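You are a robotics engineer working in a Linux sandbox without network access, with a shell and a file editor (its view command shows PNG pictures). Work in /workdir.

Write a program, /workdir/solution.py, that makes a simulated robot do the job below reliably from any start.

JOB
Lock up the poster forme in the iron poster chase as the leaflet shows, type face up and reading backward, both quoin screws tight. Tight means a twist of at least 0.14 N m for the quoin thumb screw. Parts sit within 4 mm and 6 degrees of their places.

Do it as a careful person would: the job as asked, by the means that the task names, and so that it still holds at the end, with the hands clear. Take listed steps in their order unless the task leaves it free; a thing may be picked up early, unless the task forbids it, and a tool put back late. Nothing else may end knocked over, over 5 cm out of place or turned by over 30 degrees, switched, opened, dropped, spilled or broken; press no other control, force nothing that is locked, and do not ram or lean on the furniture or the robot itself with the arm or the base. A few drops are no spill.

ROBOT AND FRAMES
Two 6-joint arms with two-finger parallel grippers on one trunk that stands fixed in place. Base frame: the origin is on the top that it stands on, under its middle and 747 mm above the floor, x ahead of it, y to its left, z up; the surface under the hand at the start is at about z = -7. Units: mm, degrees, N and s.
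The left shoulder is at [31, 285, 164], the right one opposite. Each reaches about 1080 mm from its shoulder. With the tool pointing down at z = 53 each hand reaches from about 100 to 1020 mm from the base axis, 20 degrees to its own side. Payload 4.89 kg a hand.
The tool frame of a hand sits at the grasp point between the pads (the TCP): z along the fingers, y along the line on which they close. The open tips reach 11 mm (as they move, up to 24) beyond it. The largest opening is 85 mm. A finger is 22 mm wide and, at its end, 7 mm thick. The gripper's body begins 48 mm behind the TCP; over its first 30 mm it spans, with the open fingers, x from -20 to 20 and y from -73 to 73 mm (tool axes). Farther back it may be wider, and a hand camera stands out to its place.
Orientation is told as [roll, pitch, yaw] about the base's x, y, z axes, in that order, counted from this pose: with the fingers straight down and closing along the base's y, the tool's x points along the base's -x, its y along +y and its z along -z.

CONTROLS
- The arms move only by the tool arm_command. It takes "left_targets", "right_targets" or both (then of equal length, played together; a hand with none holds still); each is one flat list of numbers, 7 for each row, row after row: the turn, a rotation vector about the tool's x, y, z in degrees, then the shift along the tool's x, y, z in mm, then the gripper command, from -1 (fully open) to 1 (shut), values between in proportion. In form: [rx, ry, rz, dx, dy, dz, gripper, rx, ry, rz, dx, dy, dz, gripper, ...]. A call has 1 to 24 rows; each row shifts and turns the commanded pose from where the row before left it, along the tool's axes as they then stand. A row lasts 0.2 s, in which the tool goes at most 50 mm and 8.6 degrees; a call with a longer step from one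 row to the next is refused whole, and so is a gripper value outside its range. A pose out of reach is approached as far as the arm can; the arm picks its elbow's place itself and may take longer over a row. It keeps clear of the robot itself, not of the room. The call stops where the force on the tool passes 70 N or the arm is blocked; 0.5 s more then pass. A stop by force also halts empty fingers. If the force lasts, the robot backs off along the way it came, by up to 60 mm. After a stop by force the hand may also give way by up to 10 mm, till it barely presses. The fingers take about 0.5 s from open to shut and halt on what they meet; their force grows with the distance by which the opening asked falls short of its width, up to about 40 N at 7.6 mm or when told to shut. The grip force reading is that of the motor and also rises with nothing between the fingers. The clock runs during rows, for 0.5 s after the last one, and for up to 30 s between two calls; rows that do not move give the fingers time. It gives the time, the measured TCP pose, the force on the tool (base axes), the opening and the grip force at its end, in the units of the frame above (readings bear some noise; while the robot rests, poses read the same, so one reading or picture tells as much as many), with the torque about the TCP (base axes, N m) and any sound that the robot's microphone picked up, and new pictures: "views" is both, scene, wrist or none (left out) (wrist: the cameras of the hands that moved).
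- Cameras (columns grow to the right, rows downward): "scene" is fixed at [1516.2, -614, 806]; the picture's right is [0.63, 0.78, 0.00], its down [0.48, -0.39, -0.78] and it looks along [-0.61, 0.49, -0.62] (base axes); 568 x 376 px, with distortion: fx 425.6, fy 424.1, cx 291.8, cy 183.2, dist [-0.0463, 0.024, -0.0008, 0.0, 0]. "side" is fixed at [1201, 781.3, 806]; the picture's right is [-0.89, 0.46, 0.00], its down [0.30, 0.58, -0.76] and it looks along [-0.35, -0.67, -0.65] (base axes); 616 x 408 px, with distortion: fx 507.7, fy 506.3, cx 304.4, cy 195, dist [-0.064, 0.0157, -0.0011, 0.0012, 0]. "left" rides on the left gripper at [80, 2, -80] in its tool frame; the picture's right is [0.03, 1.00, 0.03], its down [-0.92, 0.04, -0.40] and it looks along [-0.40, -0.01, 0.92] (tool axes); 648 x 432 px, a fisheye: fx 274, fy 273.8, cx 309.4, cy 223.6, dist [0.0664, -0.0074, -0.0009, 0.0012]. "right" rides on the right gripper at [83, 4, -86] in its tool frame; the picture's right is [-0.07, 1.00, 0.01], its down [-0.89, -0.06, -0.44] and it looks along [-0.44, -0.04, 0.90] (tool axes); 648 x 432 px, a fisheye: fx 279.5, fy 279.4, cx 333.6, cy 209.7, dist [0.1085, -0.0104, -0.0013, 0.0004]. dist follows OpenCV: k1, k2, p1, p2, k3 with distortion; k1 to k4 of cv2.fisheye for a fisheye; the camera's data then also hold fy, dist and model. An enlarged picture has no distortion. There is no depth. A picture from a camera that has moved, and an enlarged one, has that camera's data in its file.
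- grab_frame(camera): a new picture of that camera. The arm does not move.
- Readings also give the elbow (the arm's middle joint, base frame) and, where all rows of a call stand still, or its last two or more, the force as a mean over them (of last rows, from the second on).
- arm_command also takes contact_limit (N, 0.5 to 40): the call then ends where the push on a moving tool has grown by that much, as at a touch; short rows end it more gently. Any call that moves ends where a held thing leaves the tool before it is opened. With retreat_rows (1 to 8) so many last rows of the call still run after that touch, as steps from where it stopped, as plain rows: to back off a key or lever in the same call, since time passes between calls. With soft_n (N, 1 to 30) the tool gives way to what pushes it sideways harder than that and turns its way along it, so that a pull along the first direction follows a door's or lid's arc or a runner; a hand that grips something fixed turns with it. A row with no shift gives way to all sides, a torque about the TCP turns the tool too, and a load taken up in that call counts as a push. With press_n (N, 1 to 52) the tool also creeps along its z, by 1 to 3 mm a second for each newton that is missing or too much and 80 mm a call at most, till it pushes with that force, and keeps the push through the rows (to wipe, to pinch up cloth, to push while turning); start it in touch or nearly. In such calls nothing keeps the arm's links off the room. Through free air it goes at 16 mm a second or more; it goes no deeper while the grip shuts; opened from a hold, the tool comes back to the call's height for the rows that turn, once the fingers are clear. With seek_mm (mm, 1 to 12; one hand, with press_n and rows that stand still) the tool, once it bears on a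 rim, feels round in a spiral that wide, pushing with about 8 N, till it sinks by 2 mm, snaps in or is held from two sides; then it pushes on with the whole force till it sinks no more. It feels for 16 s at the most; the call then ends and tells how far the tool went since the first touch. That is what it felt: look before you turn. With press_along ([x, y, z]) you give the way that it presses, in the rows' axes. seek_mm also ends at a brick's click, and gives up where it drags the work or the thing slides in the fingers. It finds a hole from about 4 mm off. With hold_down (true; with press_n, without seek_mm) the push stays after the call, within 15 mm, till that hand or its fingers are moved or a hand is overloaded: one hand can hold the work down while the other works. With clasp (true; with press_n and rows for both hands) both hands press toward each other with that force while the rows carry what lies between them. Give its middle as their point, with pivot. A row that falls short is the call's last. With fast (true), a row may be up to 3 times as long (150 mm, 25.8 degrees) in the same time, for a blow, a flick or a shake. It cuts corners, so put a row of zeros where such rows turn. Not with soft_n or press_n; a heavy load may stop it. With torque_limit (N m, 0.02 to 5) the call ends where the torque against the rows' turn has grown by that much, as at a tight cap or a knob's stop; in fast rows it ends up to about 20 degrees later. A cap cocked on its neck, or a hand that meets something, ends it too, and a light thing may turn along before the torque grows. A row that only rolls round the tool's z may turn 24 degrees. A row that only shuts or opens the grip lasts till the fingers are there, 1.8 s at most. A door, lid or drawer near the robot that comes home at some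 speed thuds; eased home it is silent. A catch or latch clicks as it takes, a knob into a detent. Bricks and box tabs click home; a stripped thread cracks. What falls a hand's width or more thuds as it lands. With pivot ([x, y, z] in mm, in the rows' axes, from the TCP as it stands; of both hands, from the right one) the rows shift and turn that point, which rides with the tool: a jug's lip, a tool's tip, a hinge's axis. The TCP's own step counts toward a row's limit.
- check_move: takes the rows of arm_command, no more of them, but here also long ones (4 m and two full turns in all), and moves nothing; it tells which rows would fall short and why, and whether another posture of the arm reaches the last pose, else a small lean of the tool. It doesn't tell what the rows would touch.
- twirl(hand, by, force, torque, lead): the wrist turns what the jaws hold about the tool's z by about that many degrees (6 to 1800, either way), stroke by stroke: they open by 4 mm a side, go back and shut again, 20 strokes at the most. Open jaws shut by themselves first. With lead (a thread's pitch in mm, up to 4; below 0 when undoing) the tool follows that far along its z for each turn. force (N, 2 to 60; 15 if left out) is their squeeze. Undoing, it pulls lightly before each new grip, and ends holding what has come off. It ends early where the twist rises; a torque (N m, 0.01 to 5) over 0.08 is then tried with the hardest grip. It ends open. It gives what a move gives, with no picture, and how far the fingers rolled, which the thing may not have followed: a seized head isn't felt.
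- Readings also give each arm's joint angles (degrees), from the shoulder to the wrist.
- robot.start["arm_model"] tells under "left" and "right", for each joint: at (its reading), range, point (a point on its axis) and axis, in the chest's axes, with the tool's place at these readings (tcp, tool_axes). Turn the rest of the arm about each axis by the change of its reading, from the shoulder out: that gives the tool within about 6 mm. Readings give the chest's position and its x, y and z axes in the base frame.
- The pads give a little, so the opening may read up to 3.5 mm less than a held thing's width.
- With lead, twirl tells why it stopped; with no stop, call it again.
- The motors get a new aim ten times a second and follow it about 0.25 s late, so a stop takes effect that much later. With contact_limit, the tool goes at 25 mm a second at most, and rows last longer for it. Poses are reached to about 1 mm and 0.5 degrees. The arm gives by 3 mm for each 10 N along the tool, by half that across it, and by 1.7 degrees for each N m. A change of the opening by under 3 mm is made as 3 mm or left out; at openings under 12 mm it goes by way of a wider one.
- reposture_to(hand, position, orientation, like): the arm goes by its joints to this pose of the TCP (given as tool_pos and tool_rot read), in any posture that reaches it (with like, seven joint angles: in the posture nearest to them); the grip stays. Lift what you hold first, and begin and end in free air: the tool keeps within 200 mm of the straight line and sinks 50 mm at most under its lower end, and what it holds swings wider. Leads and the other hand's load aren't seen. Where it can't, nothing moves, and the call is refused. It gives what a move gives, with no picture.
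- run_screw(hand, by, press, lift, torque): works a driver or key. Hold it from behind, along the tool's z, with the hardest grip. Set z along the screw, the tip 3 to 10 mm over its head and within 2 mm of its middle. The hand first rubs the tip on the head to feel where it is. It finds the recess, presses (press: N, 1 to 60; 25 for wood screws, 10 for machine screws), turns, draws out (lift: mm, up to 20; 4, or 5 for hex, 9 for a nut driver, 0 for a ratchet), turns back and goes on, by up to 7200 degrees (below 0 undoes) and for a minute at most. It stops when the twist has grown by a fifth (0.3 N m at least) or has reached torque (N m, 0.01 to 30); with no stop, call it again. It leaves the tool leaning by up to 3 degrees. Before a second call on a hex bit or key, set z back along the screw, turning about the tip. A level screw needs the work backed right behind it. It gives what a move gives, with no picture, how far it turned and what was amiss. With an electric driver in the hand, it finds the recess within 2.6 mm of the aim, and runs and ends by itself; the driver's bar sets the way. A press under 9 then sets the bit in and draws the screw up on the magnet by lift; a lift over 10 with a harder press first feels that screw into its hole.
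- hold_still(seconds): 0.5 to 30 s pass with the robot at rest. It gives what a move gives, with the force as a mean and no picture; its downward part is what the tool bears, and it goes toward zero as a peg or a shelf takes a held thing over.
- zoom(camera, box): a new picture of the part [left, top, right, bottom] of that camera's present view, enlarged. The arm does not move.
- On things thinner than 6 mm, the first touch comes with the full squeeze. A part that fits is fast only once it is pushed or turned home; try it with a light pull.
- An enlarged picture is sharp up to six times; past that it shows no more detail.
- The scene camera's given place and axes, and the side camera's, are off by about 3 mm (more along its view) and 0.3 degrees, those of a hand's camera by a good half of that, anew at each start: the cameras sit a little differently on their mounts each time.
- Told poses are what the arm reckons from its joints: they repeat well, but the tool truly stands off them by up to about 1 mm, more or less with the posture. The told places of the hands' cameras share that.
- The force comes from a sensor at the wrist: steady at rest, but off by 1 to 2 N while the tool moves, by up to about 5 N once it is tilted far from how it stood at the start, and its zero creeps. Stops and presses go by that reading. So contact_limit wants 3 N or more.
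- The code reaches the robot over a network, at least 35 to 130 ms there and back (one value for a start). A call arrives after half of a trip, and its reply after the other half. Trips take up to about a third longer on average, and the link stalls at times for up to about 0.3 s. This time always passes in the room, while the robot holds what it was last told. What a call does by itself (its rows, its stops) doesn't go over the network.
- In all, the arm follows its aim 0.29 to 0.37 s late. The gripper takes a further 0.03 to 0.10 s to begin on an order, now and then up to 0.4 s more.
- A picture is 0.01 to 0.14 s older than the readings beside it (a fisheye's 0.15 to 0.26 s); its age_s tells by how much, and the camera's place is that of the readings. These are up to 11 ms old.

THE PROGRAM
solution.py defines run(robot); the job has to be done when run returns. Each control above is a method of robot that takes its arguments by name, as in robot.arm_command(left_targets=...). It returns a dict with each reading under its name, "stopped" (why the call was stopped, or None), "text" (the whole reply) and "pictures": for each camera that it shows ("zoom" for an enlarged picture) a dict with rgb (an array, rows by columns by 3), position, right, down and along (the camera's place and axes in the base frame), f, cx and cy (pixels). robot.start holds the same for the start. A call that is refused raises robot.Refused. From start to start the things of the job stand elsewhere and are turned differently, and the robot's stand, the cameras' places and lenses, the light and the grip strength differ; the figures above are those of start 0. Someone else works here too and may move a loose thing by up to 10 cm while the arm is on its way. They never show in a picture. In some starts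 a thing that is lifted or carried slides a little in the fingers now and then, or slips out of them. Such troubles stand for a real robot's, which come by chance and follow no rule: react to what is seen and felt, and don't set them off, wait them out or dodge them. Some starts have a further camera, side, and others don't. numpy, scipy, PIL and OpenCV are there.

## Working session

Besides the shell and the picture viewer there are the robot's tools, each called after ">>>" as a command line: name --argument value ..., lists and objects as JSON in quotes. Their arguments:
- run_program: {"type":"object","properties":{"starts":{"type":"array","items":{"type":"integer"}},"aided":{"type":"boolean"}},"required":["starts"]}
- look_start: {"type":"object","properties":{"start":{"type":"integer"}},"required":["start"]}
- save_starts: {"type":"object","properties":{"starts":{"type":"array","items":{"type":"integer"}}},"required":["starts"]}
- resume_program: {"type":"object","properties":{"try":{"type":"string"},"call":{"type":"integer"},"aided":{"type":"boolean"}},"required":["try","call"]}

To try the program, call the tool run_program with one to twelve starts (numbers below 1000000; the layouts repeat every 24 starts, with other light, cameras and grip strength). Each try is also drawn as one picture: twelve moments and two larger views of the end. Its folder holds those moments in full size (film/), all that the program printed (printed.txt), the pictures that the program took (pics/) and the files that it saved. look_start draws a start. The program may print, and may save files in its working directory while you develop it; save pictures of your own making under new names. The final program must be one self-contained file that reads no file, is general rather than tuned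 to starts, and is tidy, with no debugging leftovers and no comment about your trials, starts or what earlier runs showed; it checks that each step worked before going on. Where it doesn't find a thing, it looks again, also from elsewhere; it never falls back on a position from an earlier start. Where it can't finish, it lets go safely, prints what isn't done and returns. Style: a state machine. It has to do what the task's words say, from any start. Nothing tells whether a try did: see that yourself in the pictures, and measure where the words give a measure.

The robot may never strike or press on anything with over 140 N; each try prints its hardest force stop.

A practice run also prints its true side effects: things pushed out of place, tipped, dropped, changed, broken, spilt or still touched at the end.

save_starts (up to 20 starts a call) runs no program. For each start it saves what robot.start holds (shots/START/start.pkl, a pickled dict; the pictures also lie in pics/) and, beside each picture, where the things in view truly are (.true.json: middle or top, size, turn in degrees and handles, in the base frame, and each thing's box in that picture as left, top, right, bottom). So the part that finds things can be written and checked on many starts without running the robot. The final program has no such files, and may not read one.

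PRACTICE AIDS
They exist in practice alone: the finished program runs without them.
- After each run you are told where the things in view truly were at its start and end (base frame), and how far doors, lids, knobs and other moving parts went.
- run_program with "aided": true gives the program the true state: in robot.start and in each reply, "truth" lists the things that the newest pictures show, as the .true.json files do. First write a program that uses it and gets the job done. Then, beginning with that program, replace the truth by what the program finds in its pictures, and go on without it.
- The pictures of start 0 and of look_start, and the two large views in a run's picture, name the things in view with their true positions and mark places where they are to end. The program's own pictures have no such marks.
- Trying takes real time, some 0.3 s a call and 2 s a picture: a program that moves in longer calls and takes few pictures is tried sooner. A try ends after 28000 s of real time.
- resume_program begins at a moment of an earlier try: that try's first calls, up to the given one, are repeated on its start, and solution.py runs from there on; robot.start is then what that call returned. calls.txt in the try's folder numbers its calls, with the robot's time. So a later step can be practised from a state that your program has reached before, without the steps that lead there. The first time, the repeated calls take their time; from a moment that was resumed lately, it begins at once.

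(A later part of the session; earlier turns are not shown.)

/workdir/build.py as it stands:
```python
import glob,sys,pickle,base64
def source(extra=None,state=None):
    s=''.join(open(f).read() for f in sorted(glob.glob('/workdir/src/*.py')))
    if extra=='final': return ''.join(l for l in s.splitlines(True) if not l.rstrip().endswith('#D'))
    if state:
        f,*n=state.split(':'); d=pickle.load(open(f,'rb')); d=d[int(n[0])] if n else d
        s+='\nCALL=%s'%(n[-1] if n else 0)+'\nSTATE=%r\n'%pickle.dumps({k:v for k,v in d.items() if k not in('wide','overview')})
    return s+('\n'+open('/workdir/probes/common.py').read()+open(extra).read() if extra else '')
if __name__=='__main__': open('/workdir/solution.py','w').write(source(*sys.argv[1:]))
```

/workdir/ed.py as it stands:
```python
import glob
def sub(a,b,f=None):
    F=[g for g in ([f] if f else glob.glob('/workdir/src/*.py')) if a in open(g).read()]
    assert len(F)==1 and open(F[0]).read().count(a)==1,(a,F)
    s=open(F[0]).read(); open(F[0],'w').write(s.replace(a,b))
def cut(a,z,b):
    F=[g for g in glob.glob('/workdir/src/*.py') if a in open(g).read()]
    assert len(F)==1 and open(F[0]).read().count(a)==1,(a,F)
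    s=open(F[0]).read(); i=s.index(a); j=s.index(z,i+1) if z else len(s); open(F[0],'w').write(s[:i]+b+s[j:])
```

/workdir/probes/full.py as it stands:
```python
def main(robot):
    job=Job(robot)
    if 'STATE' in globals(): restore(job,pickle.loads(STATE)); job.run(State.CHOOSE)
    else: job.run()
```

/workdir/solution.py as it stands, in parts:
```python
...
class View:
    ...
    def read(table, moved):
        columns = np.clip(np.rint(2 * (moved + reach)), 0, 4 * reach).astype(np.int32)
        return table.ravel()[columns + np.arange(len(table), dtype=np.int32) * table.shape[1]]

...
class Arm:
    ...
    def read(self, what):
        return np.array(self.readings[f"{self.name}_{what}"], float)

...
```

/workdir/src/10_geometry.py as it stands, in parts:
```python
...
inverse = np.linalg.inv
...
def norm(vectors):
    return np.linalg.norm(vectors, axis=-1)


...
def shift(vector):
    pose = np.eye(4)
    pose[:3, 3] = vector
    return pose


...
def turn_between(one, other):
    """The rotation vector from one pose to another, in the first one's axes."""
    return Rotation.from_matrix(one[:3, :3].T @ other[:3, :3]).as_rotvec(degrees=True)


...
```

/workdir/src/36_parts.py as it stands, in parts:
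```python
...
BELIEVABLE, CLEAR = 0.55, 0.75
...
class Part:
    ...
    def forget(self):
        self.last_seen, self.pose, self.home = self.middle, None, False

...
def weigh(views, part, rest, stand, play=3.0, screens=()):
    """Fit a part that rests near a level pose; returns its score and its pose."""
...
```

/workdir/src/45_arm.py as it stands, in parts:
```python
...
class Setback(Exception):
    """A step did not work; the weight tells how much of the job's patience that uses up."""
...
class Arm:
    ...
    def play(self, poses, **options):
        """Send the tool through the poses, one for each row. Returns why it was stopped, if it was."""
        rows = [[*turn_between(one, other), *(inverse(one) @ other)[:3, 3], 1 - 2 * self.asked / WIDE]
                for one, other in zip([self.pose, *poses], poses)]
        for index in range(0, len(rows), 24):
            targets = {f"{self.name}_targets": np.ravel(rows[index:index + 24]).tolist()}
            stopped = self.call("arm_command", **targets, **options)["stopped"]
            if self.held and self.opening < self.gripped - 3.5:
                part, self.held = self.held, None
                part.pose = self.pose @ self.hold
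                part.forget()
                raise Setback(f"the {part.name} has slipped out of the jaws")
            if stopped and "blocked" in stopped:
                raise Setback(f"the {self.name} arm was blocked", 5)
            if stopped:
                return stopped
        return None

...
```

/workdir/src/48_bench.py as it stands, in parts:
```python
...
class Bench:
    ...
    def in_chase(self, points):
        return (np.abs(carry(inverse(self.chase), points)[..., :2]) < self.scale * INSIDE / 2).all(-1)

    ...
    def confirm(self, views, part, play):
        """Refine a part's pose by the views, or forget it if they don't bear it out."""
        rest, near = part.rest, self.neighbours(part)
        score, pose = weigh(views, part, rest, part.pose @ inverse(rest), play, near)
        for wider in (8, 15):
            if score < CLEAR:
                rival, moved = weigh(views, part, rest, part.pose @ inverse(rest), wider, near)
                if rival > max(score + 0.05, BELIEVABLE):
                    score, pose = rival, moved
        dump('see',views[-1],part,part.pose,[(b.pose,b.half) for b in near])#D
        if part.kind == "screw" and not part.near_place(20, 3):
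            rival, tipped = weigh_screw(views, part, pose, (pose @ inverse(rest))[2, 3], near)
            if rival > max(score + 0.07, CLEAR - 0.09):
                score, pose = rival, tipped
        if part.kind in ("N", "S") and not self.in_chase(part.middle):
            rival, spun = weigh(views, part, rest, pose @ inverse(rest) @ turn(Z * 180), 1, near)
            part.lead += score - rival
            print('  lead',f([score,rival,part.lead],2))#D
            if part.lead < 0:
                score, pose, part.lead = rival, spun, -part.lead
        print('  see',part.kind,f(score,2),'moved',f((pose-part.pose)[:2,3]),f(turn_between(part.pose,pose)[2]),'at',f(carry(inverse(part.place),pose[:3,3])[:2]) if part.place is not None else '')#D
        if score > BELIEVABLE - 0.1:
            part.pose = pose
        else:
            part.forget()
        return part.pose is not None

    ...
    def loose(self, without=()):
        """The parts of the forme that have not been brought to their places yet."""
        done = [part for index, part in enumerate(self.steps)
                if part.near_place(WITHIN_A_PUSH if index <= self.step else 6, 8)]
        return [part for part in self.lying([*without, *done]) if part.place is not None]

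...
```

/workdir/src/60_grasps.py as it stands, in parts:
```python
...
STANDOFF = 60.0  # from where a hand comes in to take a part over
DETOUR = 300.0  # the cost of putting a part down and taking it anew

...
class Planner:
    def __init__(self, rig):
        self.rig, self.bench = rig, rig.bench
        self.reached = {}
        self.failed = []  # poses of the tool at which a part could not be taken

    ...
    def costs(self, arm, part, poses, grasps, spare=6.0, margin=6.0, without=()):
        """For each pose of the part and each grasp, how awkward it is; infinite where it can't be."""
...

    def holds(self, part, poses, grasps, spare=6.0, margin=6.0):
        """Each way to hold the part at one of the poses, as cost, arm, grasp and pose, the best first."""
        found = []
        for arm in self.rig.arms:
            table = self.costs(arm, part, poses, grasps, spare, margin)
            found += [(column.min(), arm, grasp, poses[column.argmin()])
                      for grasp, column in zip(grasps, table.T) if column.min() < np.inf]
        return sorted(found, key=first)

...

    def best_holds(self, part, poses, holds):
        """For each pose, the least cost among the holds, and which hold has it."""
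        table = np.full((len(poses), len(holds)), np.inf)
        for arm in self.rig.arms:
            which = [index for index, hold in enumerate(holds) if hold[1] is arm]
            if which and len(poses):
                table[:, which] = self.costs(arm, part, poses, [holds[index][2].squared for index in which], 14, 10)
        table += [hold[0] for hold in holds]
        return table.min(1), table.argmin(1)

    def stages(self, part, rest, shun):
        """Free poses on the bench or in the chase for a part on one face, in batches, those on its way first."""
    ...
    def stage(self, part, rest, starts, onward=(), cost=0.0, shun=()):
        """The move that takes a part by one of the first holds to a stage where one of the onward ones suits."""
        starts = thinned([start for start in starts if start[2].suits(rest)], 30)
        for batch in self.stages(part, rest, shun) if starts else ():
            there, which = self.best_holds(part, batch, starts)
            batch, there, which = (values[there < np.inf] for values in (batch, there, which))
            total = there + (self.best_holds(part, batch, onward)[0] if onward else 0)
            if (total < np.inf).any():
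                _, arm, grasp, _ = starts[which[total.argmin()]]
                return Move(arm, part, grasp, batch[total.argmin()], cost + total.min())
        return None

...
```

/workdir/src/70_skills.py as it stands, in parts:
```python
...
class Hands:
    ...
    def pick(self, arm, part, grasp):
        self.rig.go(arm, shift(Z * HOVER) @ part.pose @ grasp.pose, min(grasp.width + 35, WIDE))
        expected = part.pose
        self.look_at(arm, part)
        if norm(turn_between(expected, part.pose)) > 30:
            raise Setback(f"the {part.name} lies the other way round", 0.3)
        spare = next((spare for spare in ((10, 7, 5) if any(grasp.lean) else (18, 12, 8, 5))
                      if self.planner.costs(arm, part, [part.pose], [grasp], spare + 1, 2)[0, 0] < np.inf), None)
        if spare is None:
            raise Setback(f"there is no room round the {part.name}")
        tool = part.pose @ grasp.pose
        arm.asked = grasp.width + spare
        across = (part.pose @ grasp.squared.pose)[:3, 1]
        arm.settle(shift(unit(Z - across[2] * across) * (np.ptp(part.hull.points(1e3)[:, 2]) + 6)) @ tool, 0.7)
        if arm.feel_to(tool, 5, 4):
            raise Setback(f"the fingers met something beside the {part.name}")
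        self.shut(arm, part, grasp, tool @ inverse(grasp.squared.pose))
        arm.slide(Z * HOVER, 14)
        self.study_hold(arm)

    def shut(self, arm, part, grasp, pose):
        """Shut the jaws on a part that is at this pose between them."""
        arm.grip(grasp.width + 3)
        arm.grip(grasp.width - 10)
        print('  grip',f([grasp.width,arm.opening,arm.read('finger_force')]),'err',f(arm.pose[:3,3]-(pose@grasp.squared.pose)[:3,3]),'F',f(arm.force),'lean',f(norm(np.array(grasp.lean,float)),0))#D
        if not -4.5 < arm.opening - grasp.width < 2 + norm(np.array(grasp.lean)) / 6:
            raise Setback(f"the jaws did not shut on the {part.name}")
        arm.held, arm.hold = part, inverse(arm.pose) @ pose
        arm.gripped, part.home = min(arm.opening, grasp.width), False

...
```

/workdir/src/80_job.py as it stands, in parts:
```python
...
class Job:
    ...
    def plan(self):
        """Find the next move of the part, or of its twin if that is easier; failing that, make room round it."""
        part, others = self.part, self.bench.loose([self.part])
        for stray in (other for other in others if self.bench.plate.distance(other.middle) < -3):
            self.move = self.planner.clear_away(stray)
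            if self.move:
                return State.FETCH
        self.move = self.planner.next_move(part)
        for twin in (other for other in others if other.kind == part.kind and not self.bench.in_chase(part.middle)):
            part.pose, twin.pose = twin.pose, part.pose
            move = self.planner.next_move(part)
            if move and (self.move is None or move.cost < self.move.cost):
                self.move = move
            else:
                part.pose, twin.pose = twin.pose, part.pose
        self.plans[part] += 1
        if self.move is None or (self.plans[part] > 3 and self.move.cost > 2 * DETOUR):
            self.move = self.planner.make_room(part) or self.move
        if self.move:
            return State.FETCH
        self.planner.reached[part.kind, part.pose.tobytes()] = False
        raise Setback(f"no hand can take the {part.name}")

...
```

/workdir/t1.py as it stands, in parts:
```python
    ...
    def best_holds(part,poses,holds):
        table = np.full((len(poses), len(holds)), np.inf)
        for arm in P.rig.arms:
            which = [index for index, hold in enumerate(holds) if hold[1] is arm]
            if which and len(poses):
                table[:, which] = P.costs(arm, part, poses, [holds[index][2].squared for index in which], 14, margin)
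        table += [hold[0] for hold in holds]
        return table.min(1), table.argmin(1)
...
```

```bash
cd /workdir && cat src/10_geometry.py src/34_fixtures.py src/30_views.py; cat probes/common.py
```

```text
import itertools
from collections import Counter
from contextlib import suppress
from dataclasses import dataclass, replace
from enum import Enum, auto
from functools import cached_property
from operator import itemgetter

import cv2
import numpy as np
from scipy.sparse.csgraph import dijkstra
from scipy.spatial import cKDTree
from scipy.spatial.distance import cdist
from scipy.spatial.transform import Rotation

# ----------------------------------------------------------------------------
# Frames and boxes. A pose is a 4 x 4 matrix; units are mm and degrees.
# ----------------------------------------------------------------------------
X, Y, Z = np.eye(3)
inverse = np.linalg.inv
first, last = itemgetter(0), itemgetter(-1)


def norm(vectors):
    return np.linalg.norm(vectors, axis=-1)


def unit(vectors):
    return vectors / (norm(vectors)[..., None] + 1e-12)


def wrap(angle, period=360.0):
    return (angle + period / 2) % period - period / 2


def shift(vector):
    pose = np.eye(4)
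    pose[:3, 3] = vector
    return pose


def turn(vector):
    pose = np.eye(4)
    pose[:3, :3] = cv2.Rodrigues(np.radians(np.asarray(vector, float)))[0]
    return pose


def flat(x, y, z, yaw=0.0):
    return shift([x, y, z]) @ turn(Z * yaw)


def flats(x, y, z, yaw):
    """Many level poses at once."""
    x, y, z, cos, sin, zero = np.broadcast_arrays(x, y, z, np.cos(np.radians(yaw)), np.sin(np.radians(yaw)), 0)
    entries = [cos, -sin, zero, x, sin, cos, zero, y, zero, zero, zero + 1, z, zero, zero, zero, zero + 1]
    return np.stack(entries, -1).reshape(*x.shape, 4, 4)


def carry(pose, points):
    return np.asarray(points, float) @ pose[:3, :3].T + pose[:3, 3]


def heading(vector):
    return np.degrees(np.arctan2(vector[..., 1], vector[..., 0]))


def toward(yaw):
    return turn(Z * yaw)[:3, 0]


def turn_between(one, other):
    """The rotation vector from one pose to another, in the first one's axes."""
    return Rotation.from_matrix(one[:3, :3].T @ other[:3, :3]).as_rotvec(degrees=True)


def lattice(*axes):
    return np.stack(np.meshgrid(*axes, indexing="ij"), -1)


@dataclass
class Box:
    pose: np.ndarray
    half: np.ndarray

    @staticmethod
    def between(low, high):
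        low, high = np.array(low, float), np.array(high, float)
        return Box(shift((low + high) / 2), np.abs(high - low) / 2)

    @staticmethod
    def standing(length, width, bottom, top):
        return Box.between([-length / 2, -width / 2, bottom], [length / 2, width / 2, top])

    def at(self, pose):
        return Box(pose @ self.pose, self.half)

    def grown(self, margin):
        return Box(self.pose, np.maximum(self.half + margin, 0.1))

    def distance(self, points):
        """Signed distance of points from the box."""
        over = np.abs((points - self.pose[:3, 3]) @ self.pose[:3, :3]) - self.half
        return norm(np.maximum(over, 0)) + np.minimum(over.max(-1), 0)

    def meets(self, other):
        if other.distance(self.pose[:3, 3]) > norm(self.half):
            return False
        return bool(other.distance(self.points(5)).min() < 0)

    def hides(self, eye, points):
        """Which points are out of sight of the eye behind the box."""
        local = inverse(self.pose)
        start = carry(local, points)
        ray = carry(local, eye) - start + 1e-9
        one, other = (-self.half + 0.05 - start) / ray, (self.half - 0.05 - start) / ray
        enter, leave = np.minimum(one, other).max(-1), np.maximum(one, other).min(-1)
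        return (enter < leave) & (leave > 0) & (enter < 1)

    def points(self, spacing):
        axes = [np.linspace(-h, h, int(np.ceil(2 * h / spacing)) + 1) for h in self.half]
        return carry(self.pose, lattice(*axes).reshape(-1, 3))

    def edges(self):
        corners = self.points(3 * self.half.max())
        return [(corners[i], corners[i | bit]) for bit in (1, 2, 4) for i in range(8) if not i & bit]

# ----------------------------------------------------------------------------
# Finding the chase and the standing cards
# ----------------------------------------------------------------------------
SCALES = np.arange(0.88, 1.13, 0.03)


def find_chase(view, low, high, z, step):
    """The pose, scale and support of the chase in one view; its white label tells which wall is the head."""
    def best_fit(guesses):
        spans = dict(x=1.7 * step, y=1.7 * step, rz=step, scale=0.02)
        fits = [(scale, *fit([view], CHASE.scaled(scale), pose, spans)) for pose, scale in guesses]
        scale, pose, growth, support = max(fits, key=last, default=(1.0, np.eye(4), 1.0, 0.0))
        return pose, scale * growth, support

    chart = Chart([view], low, high, step)
    found, size, _ = best_fit((pose, scale) for scale in SCALES for pose in chart.search(CHASE.scaled(scale), z, 2, 180))
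    labels = [size * Box.standing(40, 8, LOW, LOW).at(shift(Y * (depth + WALL) / 2)).points(2) for depth in INSIDE[::-1]]
    ways = [found @ turn(Z * spin) for spin in range(0, 360, 90)]
    whiteness = [view.colours(view.project(carry(way, label))).mean() for way, label in zip(ways, 2 * labels)]
    heads = [way for way, white in zip(ways, whiteness) if white > sorted(whiteness)[-2] + 35]
    return best_fit(itertools.product(heads, SCALES))


def calibrate(views, pose, scale, offsets):
    """Fit the chase, at the height that was felt, and the hands' cameras to each other.

    Returns the pose, the scale and the support, and for each arm its camera's
    correction and how far its told poses lie off.
    """
    arms = list(dict.fromkeys(view.arm for view in views))
    lenses = {view.arm: shift(carry(inverse(view.tool), view.eye)) for view in views}
    pose, growth, _ = fit(views, CHASE.scaled(scale), pose, dict(x=6, y=6, rz=1, scale=0.05))
    state = pose, scale * growth, {arm: (np.eye(4), offsets[arm]) for arm in arms}

    def changed(numbers):
        hands = {arm: (lenses[arm] @ shift(own[:3]) @ turn(own[3:6]) @ inverse(lenses[arm]) @ state[2][arm][0],
                       state[2][arm][1] + [*own[6:], 0]) for arm, own in zip(arms, numbers[4:].reshape(-1, 8))}
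        return state[0] @ flat(*numbers[:2], 0, numbers[2]), state[1] * (1 + numbers[3]), hands

    def trace(numbers):
        moved, size, hands = changed(numbers)
        return [carry(view.tool @ inverse(view.tool @ hands[view.arm][0]) @ shift(hands[view.arm][1]) @ moved,
                      size * CHASE.points[mask]) for view, mask in zip(views, seen)]

    shape = CHASE.scaled(state[1]).at(pose)
    seen = [view.sees(shape.points, [box.grown(-0.5) for box in shape.solids]) for view in views]
    spreads = [5, 5, 1, 0.05] + [0.5, 0.5, 0.8, 0.1, 0.1, 0.1, 0.2, 0.2] * len(arms)
    for coarse in (6, 3, 1.5, 1):
        numbers, support = align(views, trace, [shape.tangents[mask] for mask in seen], [], spreads, coarse)
        state = changed(numbers)
    return state[0], state[1], support.mean(), state[2]


def find_cards(views, chase_pose, z, exact=()):
    """The standing cards behind the chase's head, as placed shapes; the exact views have the last word."""
    region = Box.between([-520, 80, -100], [520, 460, 100]).at(chase_pose)
    corners = region.grown(240).points(1e4)
    chart, cards = Chart(views, corners.min(0), corners.max(0), 8), []

    def refined(pose, scale, play, witnesses=views):
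        spans = dict(x=play, y=1.5 * play, rz=play / 6, scale=0.012)
        pose, growth, support = fit(witnesses, CARD.scaled(scale), pose, spans, [one.solids[0] for one in cards])
        return pose, scale * growth, support

    def judged(pose, scale):
        """The cameras disagree a little, so each view bears the card out by itself."""
        pose, scale, _ = refined(pose, scale, 3)
        screens, spans = [one.solids[0] for one in cards], dict(x=2, y=2, z=2, rz=0.3)
        return pose, scale, np.mean([fit([view], CARD.scaled(scale), pose, spans, screens)[2] for view in views])

    while len(cards) < 2:
        feet = [CHASE.solids[-1].at(chase_pose), *(one.solids[1] for one in cards)]
        feet = [foot.grown([-15, -15, 3]) for foot in feet]
        allowed = (region.distance(chart.points(z)) < 0) & chart.outside([foot.grown(30) for foot in feet])
        tries = [refined(pose, scale, 10) for scale in np.arange(0.9, 1.11, 0.025)
                 for pose in chart.search(CARD.scaled(scale), z, 6, allowed=allowed)
                 if not any(CARD.solids[1].grown([-25, -25, 0]).at(pose).meets(foot) for foot in feet)]
        tries = [judged(*refined(pose, scale, 4)[:2]) for pose, scale, _ in sorted(tries, key=last)[-10:]]
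        pose, scale, support = max(tries, key=last, default=(None, None, 0.0))
        if support < 0.48:
            break
        was=pose#D
        for play in (6, 4, 2) if exact else ():
            pose, scale, _ = refined(pose, scale, play, exact)
        print('card',f([support,scale],3),f((pose-was)[:2,3]),f(carry(inverse(chase_pose),pose[:3,3])))#D
        cards.append(CARD.scaled(scale).at(pose))
    return cards



# ----------------------------------------------------------------------------
# Pictures, and fitting the edges of a shape to them
# ----------------------------------------------------------------------------
class View:
    """A picture with its camera; `screens` are boxes that stand in the way."""

    def __init__(self, picture, screens=()):
        self.picture = picture
        self.rgb = picture["rgb"].astype(np.float32)
        self.size = np.array(self.rgb.shape[1::-1])
        self.told = np.eye(4)
        self.told[:3] = np.column_stack([picture[key] for key in ("right", "down", "along", "position")])
        self.pose = self.told
        self.arm, self.tool = None, None
        self.screens = list(screens)

    @property
    def eye(self):
        return self.pose[:3, 3]

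    def project(self, points):
        lens = self.picture
        x, y, z = np.moveaxis((points - self.eye) @ self.pose[:3, :3], -1, 0)
        if lens.get("model") == "fisheye":
            radius = np.hypot(x, y) + 1e-9
            angle = np.arctan2(radius, z)
            stretch = angle * np.polyval([*lens["dist"][3::-1], 1], angle ** 2) / radius
            x, y = x * stretch, y * stretch
        else:
            x, y = x / np.maximum(z, 1e-3), y / np.maximum(z, 1e-3)
            if "dist" in lens:
                k1, k2, p1, p2 = lens["dist"][:4]
                square = np.minimum(x * x + y * y, 2)
                stretch = 1 + k1 * square + k2 * square ** 2
                x, y = (x * stretch + 2 * p1 * x * y + p2 * (square + 2 * x * x),
                        y * stretch + 2 * p2 * x * y + p1 * (square + 2 * y * y))
        return np.stack([lens["cx"] + lens["f"] * x, lens["cy"] + lens.get("fy", lens["f"]) * y], -1)

    def frames(self, points, border=3):
        pixels = self.project(points)
        return ((pixels > border) & (pixels < self.size - 1 - border)).all(-1)

    def sees(self, points, screens=()):
        seen = self.frames(points)
        for box in (*self.screens, *screens):
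            seen &= ~box.hides(self.eye, points)
        return seen

    def colours(self, pixels):
        grid = np.clip(pixels, -1e4, 1e4).astype(np.float32).reshape(len(pixels), -1, 2)
        found = cv2.remap(self.rgb, grid, None, cv2.INTER_LINEAR, borderMode=cv2.BORDER_REPLICATE)
        return found.reshape(*pixels.shape[:-1], 3)


def edge_profiles(view, pixels, normals, reach):
    """How much of a sharp edge there is at each half pixel along each normal, from 0 to 1."""
    steps = np.arange(-2 * reach - 2, 2 * reach + 3) / 2
    lines = pixels[:, None] + normals[:, None] * steps[:, None]
    along = normals[:, None, ::-1] * [1, -1]
    colour = np.log(sum(view.colours(lines + k * along) for k in (-1, 0, 1)) / 3 + 40)
    change = colour[:, 4:] - colour[:, :-4]
    strength = norm(change - 0.8 * cv2.blur(change, (21, 1)))
    peak = cv2.dilate(strength, np.ones((1, 5), np.uint8)) + 1e-6
    return (strength / peak) ** 2 * peak ** 2 / (peak ** 2 + 0.08 ** 2) * (strength < 1.3 * norm(change))


def align(views, trace, tangents, spans, spreads=(), coarse=1.0):
    """Find the numbers for which the points `trace(numbers)` lie on the edges of the views.

    The first numbers are searched within their `spans`; further ones are only
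    refined, from `coarse` pixels off, and held back by their `spreads`.
    Returns the numbers and each point's support.
    """
    scales = np.array([*spans, *spreads], float)
    numbers = np.zeros(len(scales))

    def pixels_at(values):
        return [view.project(points) for view, points in zip(views, trace(values))]

    pixels = pixels_at(numbers)
    normals = [unit(view.project(points + 0.1 * along) - here)[:, ::-1] * [1, -1]
               for view, points, along, here in zip(views, trace(numbers), tangents, pixels)]
    slopes = np.column_stack([
        ((np.vstack(pixels_at(step)) - np.vstack(pixels)) * np.vstack(normals)).sum(1) / step.sum()
        for step in np.diag(scales / 100)])
    travel = np.abs(slopes[:, :len(spans)]) * spans
    reach = int(min(travel.sum(1).max(), 90) + 6 + 2 * coarse)
    profiles = np.vstack([edge_profiles(view, here, normal, reach)
                          for view, here, normal in zip(views, pixels, normals) if len(here)])
    offsets = np.arange(-2 * reach, 2 * reach + 1) / 2

    def read(table, moved):
        columns = np.clip(np.rint(2 * (moved + reach)), 0, 4 * reach).astype(np.int32)
        return table.ravel()[columns + np.arange(len(table), dtype=np.int32) * table.shape[1]]

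    if len(spans):
        counts = np.clip(np.ceil(travel.max(0) / 1.5), 1, 10).astype(int)
        coarse = max(coarse, 0.5 * (travel.max(0) / counts).max())
        trials = lattice(*[np.linspace(-s, s, 2 * n + 1) for s, n in zip(spans, counts)])
        trials = trials.reshape(-1, len(spans)).astype(np.float32)
        widened = cv2.dilate(profiles, np.ones((1, 2 * int(1.5 * coarse) + 1), np.uint8))
        widened = cv2.GaussianBlur(widened, (0, 1), coarse)
        some = slice(None, None, max(1, len(profiles) // 150))
        moved = trials @ slopes[some, :len(spans)].T.astype(np.float32)
        numbers[:len(spans)] = trials[read(widened[some], moved).sum(1).argmax()]
    for blur in np.geomspace(coarse, 0.7, 14):
        pull = profiles * np.exp(-0.5 * ((offsets - (slopes @ numbers)[:, None]) / blur) ** 2)
        mass = pull.sum(1) + 1e-9
        weighted = slopes.T * (mass / (mass + 1))
        numbers = np.linalg.solve(weighted @ slopes + np.diag(1 / scales ** 2), weighted @ (pull @ offsets / mass))
    return numbers, read(cv2.dilate(profiles, np.ones((1, 3), np.uint8)), slopes @ numbers)

import pickle,time
def pack(v): return dict(picture={**v.picture,'rgb':cv2.imencode('.png',v.picture['rgb'])[1]},tool=v.tool,pose=v.pose,screens=[(b.pose,b.half) for b in v.screens])
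def f(x,n=1): return ' '.join(f'{v:.{n}f}' for v in np.ravel(x))
def snapshot(job):
    b=job.bench
    return dict(chase=b.chase,scale=b.scale,cards=[([(x.pose,x.half) for x in c.solids],c.edges) for c in b.cards],parts=[(p.kind,p.pose) for p in b.parts],arms=[(a.correction,a.offset) for a in job.rig.arms],home=[p.home for p in b.parts],extent=b.extent,places=[p.place for p in b.parts],seen=[p.last_seen for p in b.parts])
def restore(job,d):
    b=job.bench; b.chase,b.scale=d['chase'],d['scale']; b.cards=[Shape([Box(*x) for x in s],e) for s,e in d['cards']]
    b.cards=b.cards[:2]; b.lay_out()
    for p,(k,q) in zip(b.parts,d['parts']): p.pose=q
    b.extent=d.get('extent',b.extent); b.note_extent()
    for p,h,q,s in zip(b.parts,d.get('home',[]),d.get('places',[]),d.get('seen',[])): p.home,p.place,p.last_seen=h,q,s
    for a,(c,o) in zip(job.rig.arms,d['arms']): a.correction,a.offset=c,o
import builtins,traceback
_log=open('log.txt','w') if __name__!='solution' else None
def print(*a): builtins.print(*a,file=_log,flush=True)
say=builtins.print
def run(robot):
    try: main(robot)
    except Exception as e:
        print(traceback.format_exc()); say('EXC',repr(e)[:150])
if 'STATE' in globals():
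    _init=Job.__init__
    def _resumed(self,robot):
        pics={}
        for c in ('scene','left','right'): pics.update(robot.grab_frame(camera=c)['pictures'])
        robot.start={**robot.hold_still(seconds=0.5),'pictures':pics}; _init(self,robot); _n[0]=CALL+4
    Job.__init__=_resumed
_S={}; _n=[0]
def note(job,state):
    if job.bench.parts: _S[_n[0]]=snapshot(job); pickle.dump(_S,open('S.pkl','wb'))
    if state.name not in('CHOOSE','DELIVER','FETCH'): print(f'[{_n[0]}]',state.name,job.part and job.part.kind,'t',job.rig.arms[0].readings['t'])
_call=Arm.call
def _counted(self,control,**a):
    _n[0]+=1; r=_call(self,control,**a)
    x=' '.join(l for l in r['text'].split('\n') if not l.startswith(('left_','right_','chest','t:','left j','right j','hardest','stops so')))
    if 'leant' in x or r['stopped'] and 'contact' not in r['stopped'] and 'as was asked' not in r['stopped']: print('  !!',_n[0],x[:200])
    if control not in('zoom','grab_frame'): builtins.print(_n[0],self.name,control,f(self.pose[:3,3]),'P',f(self.posture,0),'F',f(self.force),'o',self.opening,x,file=_log2,flush=True)
    return r
_log2=open('calls2.txt','w') if _log else None
def dump(tag,view,part,*rest):
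    with open('dump.pkl','ab') as o: pickle.dump((tag,_n[0],{**pack(view),'picture':{**view.picture,'rgb':cv2.imencode('.jpg',view.picture['rgb'],[1,97,cv2.IMWRITE_JPEG_SAMPLING_FACTOR,cv2.IMWRITE_JPEG_SAMPLING_FACTOR_444])[1]}},part.kind,*rest),o)
Arm.call=_counted
```

```bash
cd /workdir && cat > e.py <<'E'
from ed import *
sub('''            raise Setback(f"the jaws did not shut on the {part.name}")''','''            part.forget()
            raise Setback(f"the jaws did not shut on the {part.name}")''')
sub('''        score, pose = weigh(views, part, rest, part.pose @ inverse(rest), play, near)
        for wider in (8, 15):
            if score < CLEAR:
                rival, moved = weigh(views, part, rest, part.pose @ inverse(rest), wider, near)
                if rival > max(score + 0.05, BELIEVABLE):
                    score, pose = rival, moved
''','''        score, pose = weigh(views, part, rest, part.pose @ inverse(rest), play, near)
        guesses = [(0, 8), (0, 15)]
        if part.shape.size[0] > 100 and not self.in_chase(part.middle):
            guesses += [(lengthwise, 12) for lengthwise in range(-96, 97, 24) if lengthwise]
        for lengthwise, wider in guesses:
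            if score < CLEAR:
                rival, moved = weigh(views, part, rest, part.pose @ shift(X * lengthwise) @ inverse(rest), wider, near)
                if rival > max(score + 0.05, BELIEVABLE) + 0.07 * bool(lengthwise):
                    score, pose = rival, moved
''')
sub('''        if norm(turn_between(expected, part.pose)) > 30:
            raise Setback(f"the {part.name} lies the other way round", 0.3)''','''        if norm(turn_between(expected, part.pose)) > 30 or norm((part.pose - expected)[:3, 3]) > 20:
            raise Setback(f"the {part.name} does not lie as it was thought to", 0.3)''')
sub('''    def best_holds(self, part, poses, holds):''','''    def best_holds(self, part, poses, holds, margin):''')
sub('''                table[:, which] = self.costs(arm, part, poses, [holds[index][2].squared for index in which], 14, 10)''',
'''                grasps = [holds[index][2].squared for index in which]
                table[:, which] = self.costs(arm, part, poses, grasps, 14, margin)''')
sub('''        for batch in self.stages(part, rest, shun) if starts else ():
            there, which = self.best_holds(part, batch, starts)''','''        for margin, batch in itertools.product((10, self.margin), self.stages(part, rest, shun) if starts else ()):
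            there, which = self.best_holds(part, batch, starts, margin)''')
sub('''self.best_holds(part, batch, onward)[0]''','''self.best_holds(part, batch, onward, margin)[0]''')
sub('''    def holds(self, part, poses, grasps, spare=6.0, margin=6.0):''','''    def holds(self, part, poses, grasps, spare=6.0, margin=None):''')
sub('''            table = self.costs(arm, part, poses, grasps, spare, margin)''','''            table = self.costs(arm, part, poses, grasps, spare, margin or self.margin)''')
sub('''        self.reached = {}
''','''        self.margin = MARGIN
        self.reached = {}
''')
sub('''DETOUR = 300.0''','''MARGIN = 6.0  # the least room round an arm, unless a part can't be got to its place with so much
DETOUR = 300.0''')
sub('''        part, others = self.part, self.bench.loose([self.part])
''','''        part, others = self.part, self.bench.loose([self.part])
        self.plans[part] += 1
        self.planner.margin = np.clip(MARGIN + 4 - self.plans[part], 2.5, MARGIN)
''')
sub('''        self.plans[part] += 1
        if self.move is None or''','''        if self.move is None or''')
E
python e.py && grep -n "self.margin\|costs(" src/*.py | cut -c1-150; (OMP_NUM_THREADS=1 OPENBLAS_NUM_THREADS=1 timeout 560 python t_job.py 18 42 2>&1 | tail -40)
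```

```text
src/60_grasps.py:156:        self.margin = MARGIN
src/60_grasps.py:166:            self.reached[key] = any(self.costs(arm, part, [pose], grasps, 8, 8, self.bench.parts).min() < np.inf
src/60_grasps.py:170:    def costs(self, arm, part, poses, grasps, spare=6.0, margin=6.0, without=()):
src/60_grasps.py:197:            table = self.costs(arm, part, poses, grasps, spare, margin or self.margin)
src/60_grasps.py:214:                table[:, which] = self.costs(arm, part, poses, grasps, 14, margin)
src/60_grasps.py:241:        for margin, batch in itertools.product((10, self.margin), self.stages(part, rest, shun) if starts else ()):
src/70_skills.py:27:                      if self.planner.costs(arm, part, [part.pose], [grasp], spare + 1, 2)[0, 0] < np.inf), None)
src/80_job.py:38:        self.margin = 8.0
src/80_job.py:209:                strokes = (self.raking.stroke(arm, part, arm.held, arm.hold, self.margin - less) for less in (0, 2))
src/80_job.py:219:        for self.margin, gain in ((8.0, 14.0), (3.0, 0.0))[:1 + pressing]:
src/80_job.py:220:            moves = itertools.chain((self.raking.next_move(part, self.margin, gain) for part in wanted),
42 ok 72 be:l_ be:lb I:r_ ru:lb (si55) si:l (be112)_ si:l_ si:l (sc116)_ E:r_ be:r~b si:l_
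18 ok 77 be:l_ be:lb ru:lb (L33) (si54) si:l (be112) (sc29) (sc17)_ si:l_ si:l (sc92)_ E:r_ L:r_ be:r~_ si:l_
```

```bash
cd /workdir && python build.py probes/full.py && python -c "import ast;ast.parse(open('solution.py').read())" && df -h . | tail -1
```

```text
/dev/vda        252G  8.0G   74G  10% /
```

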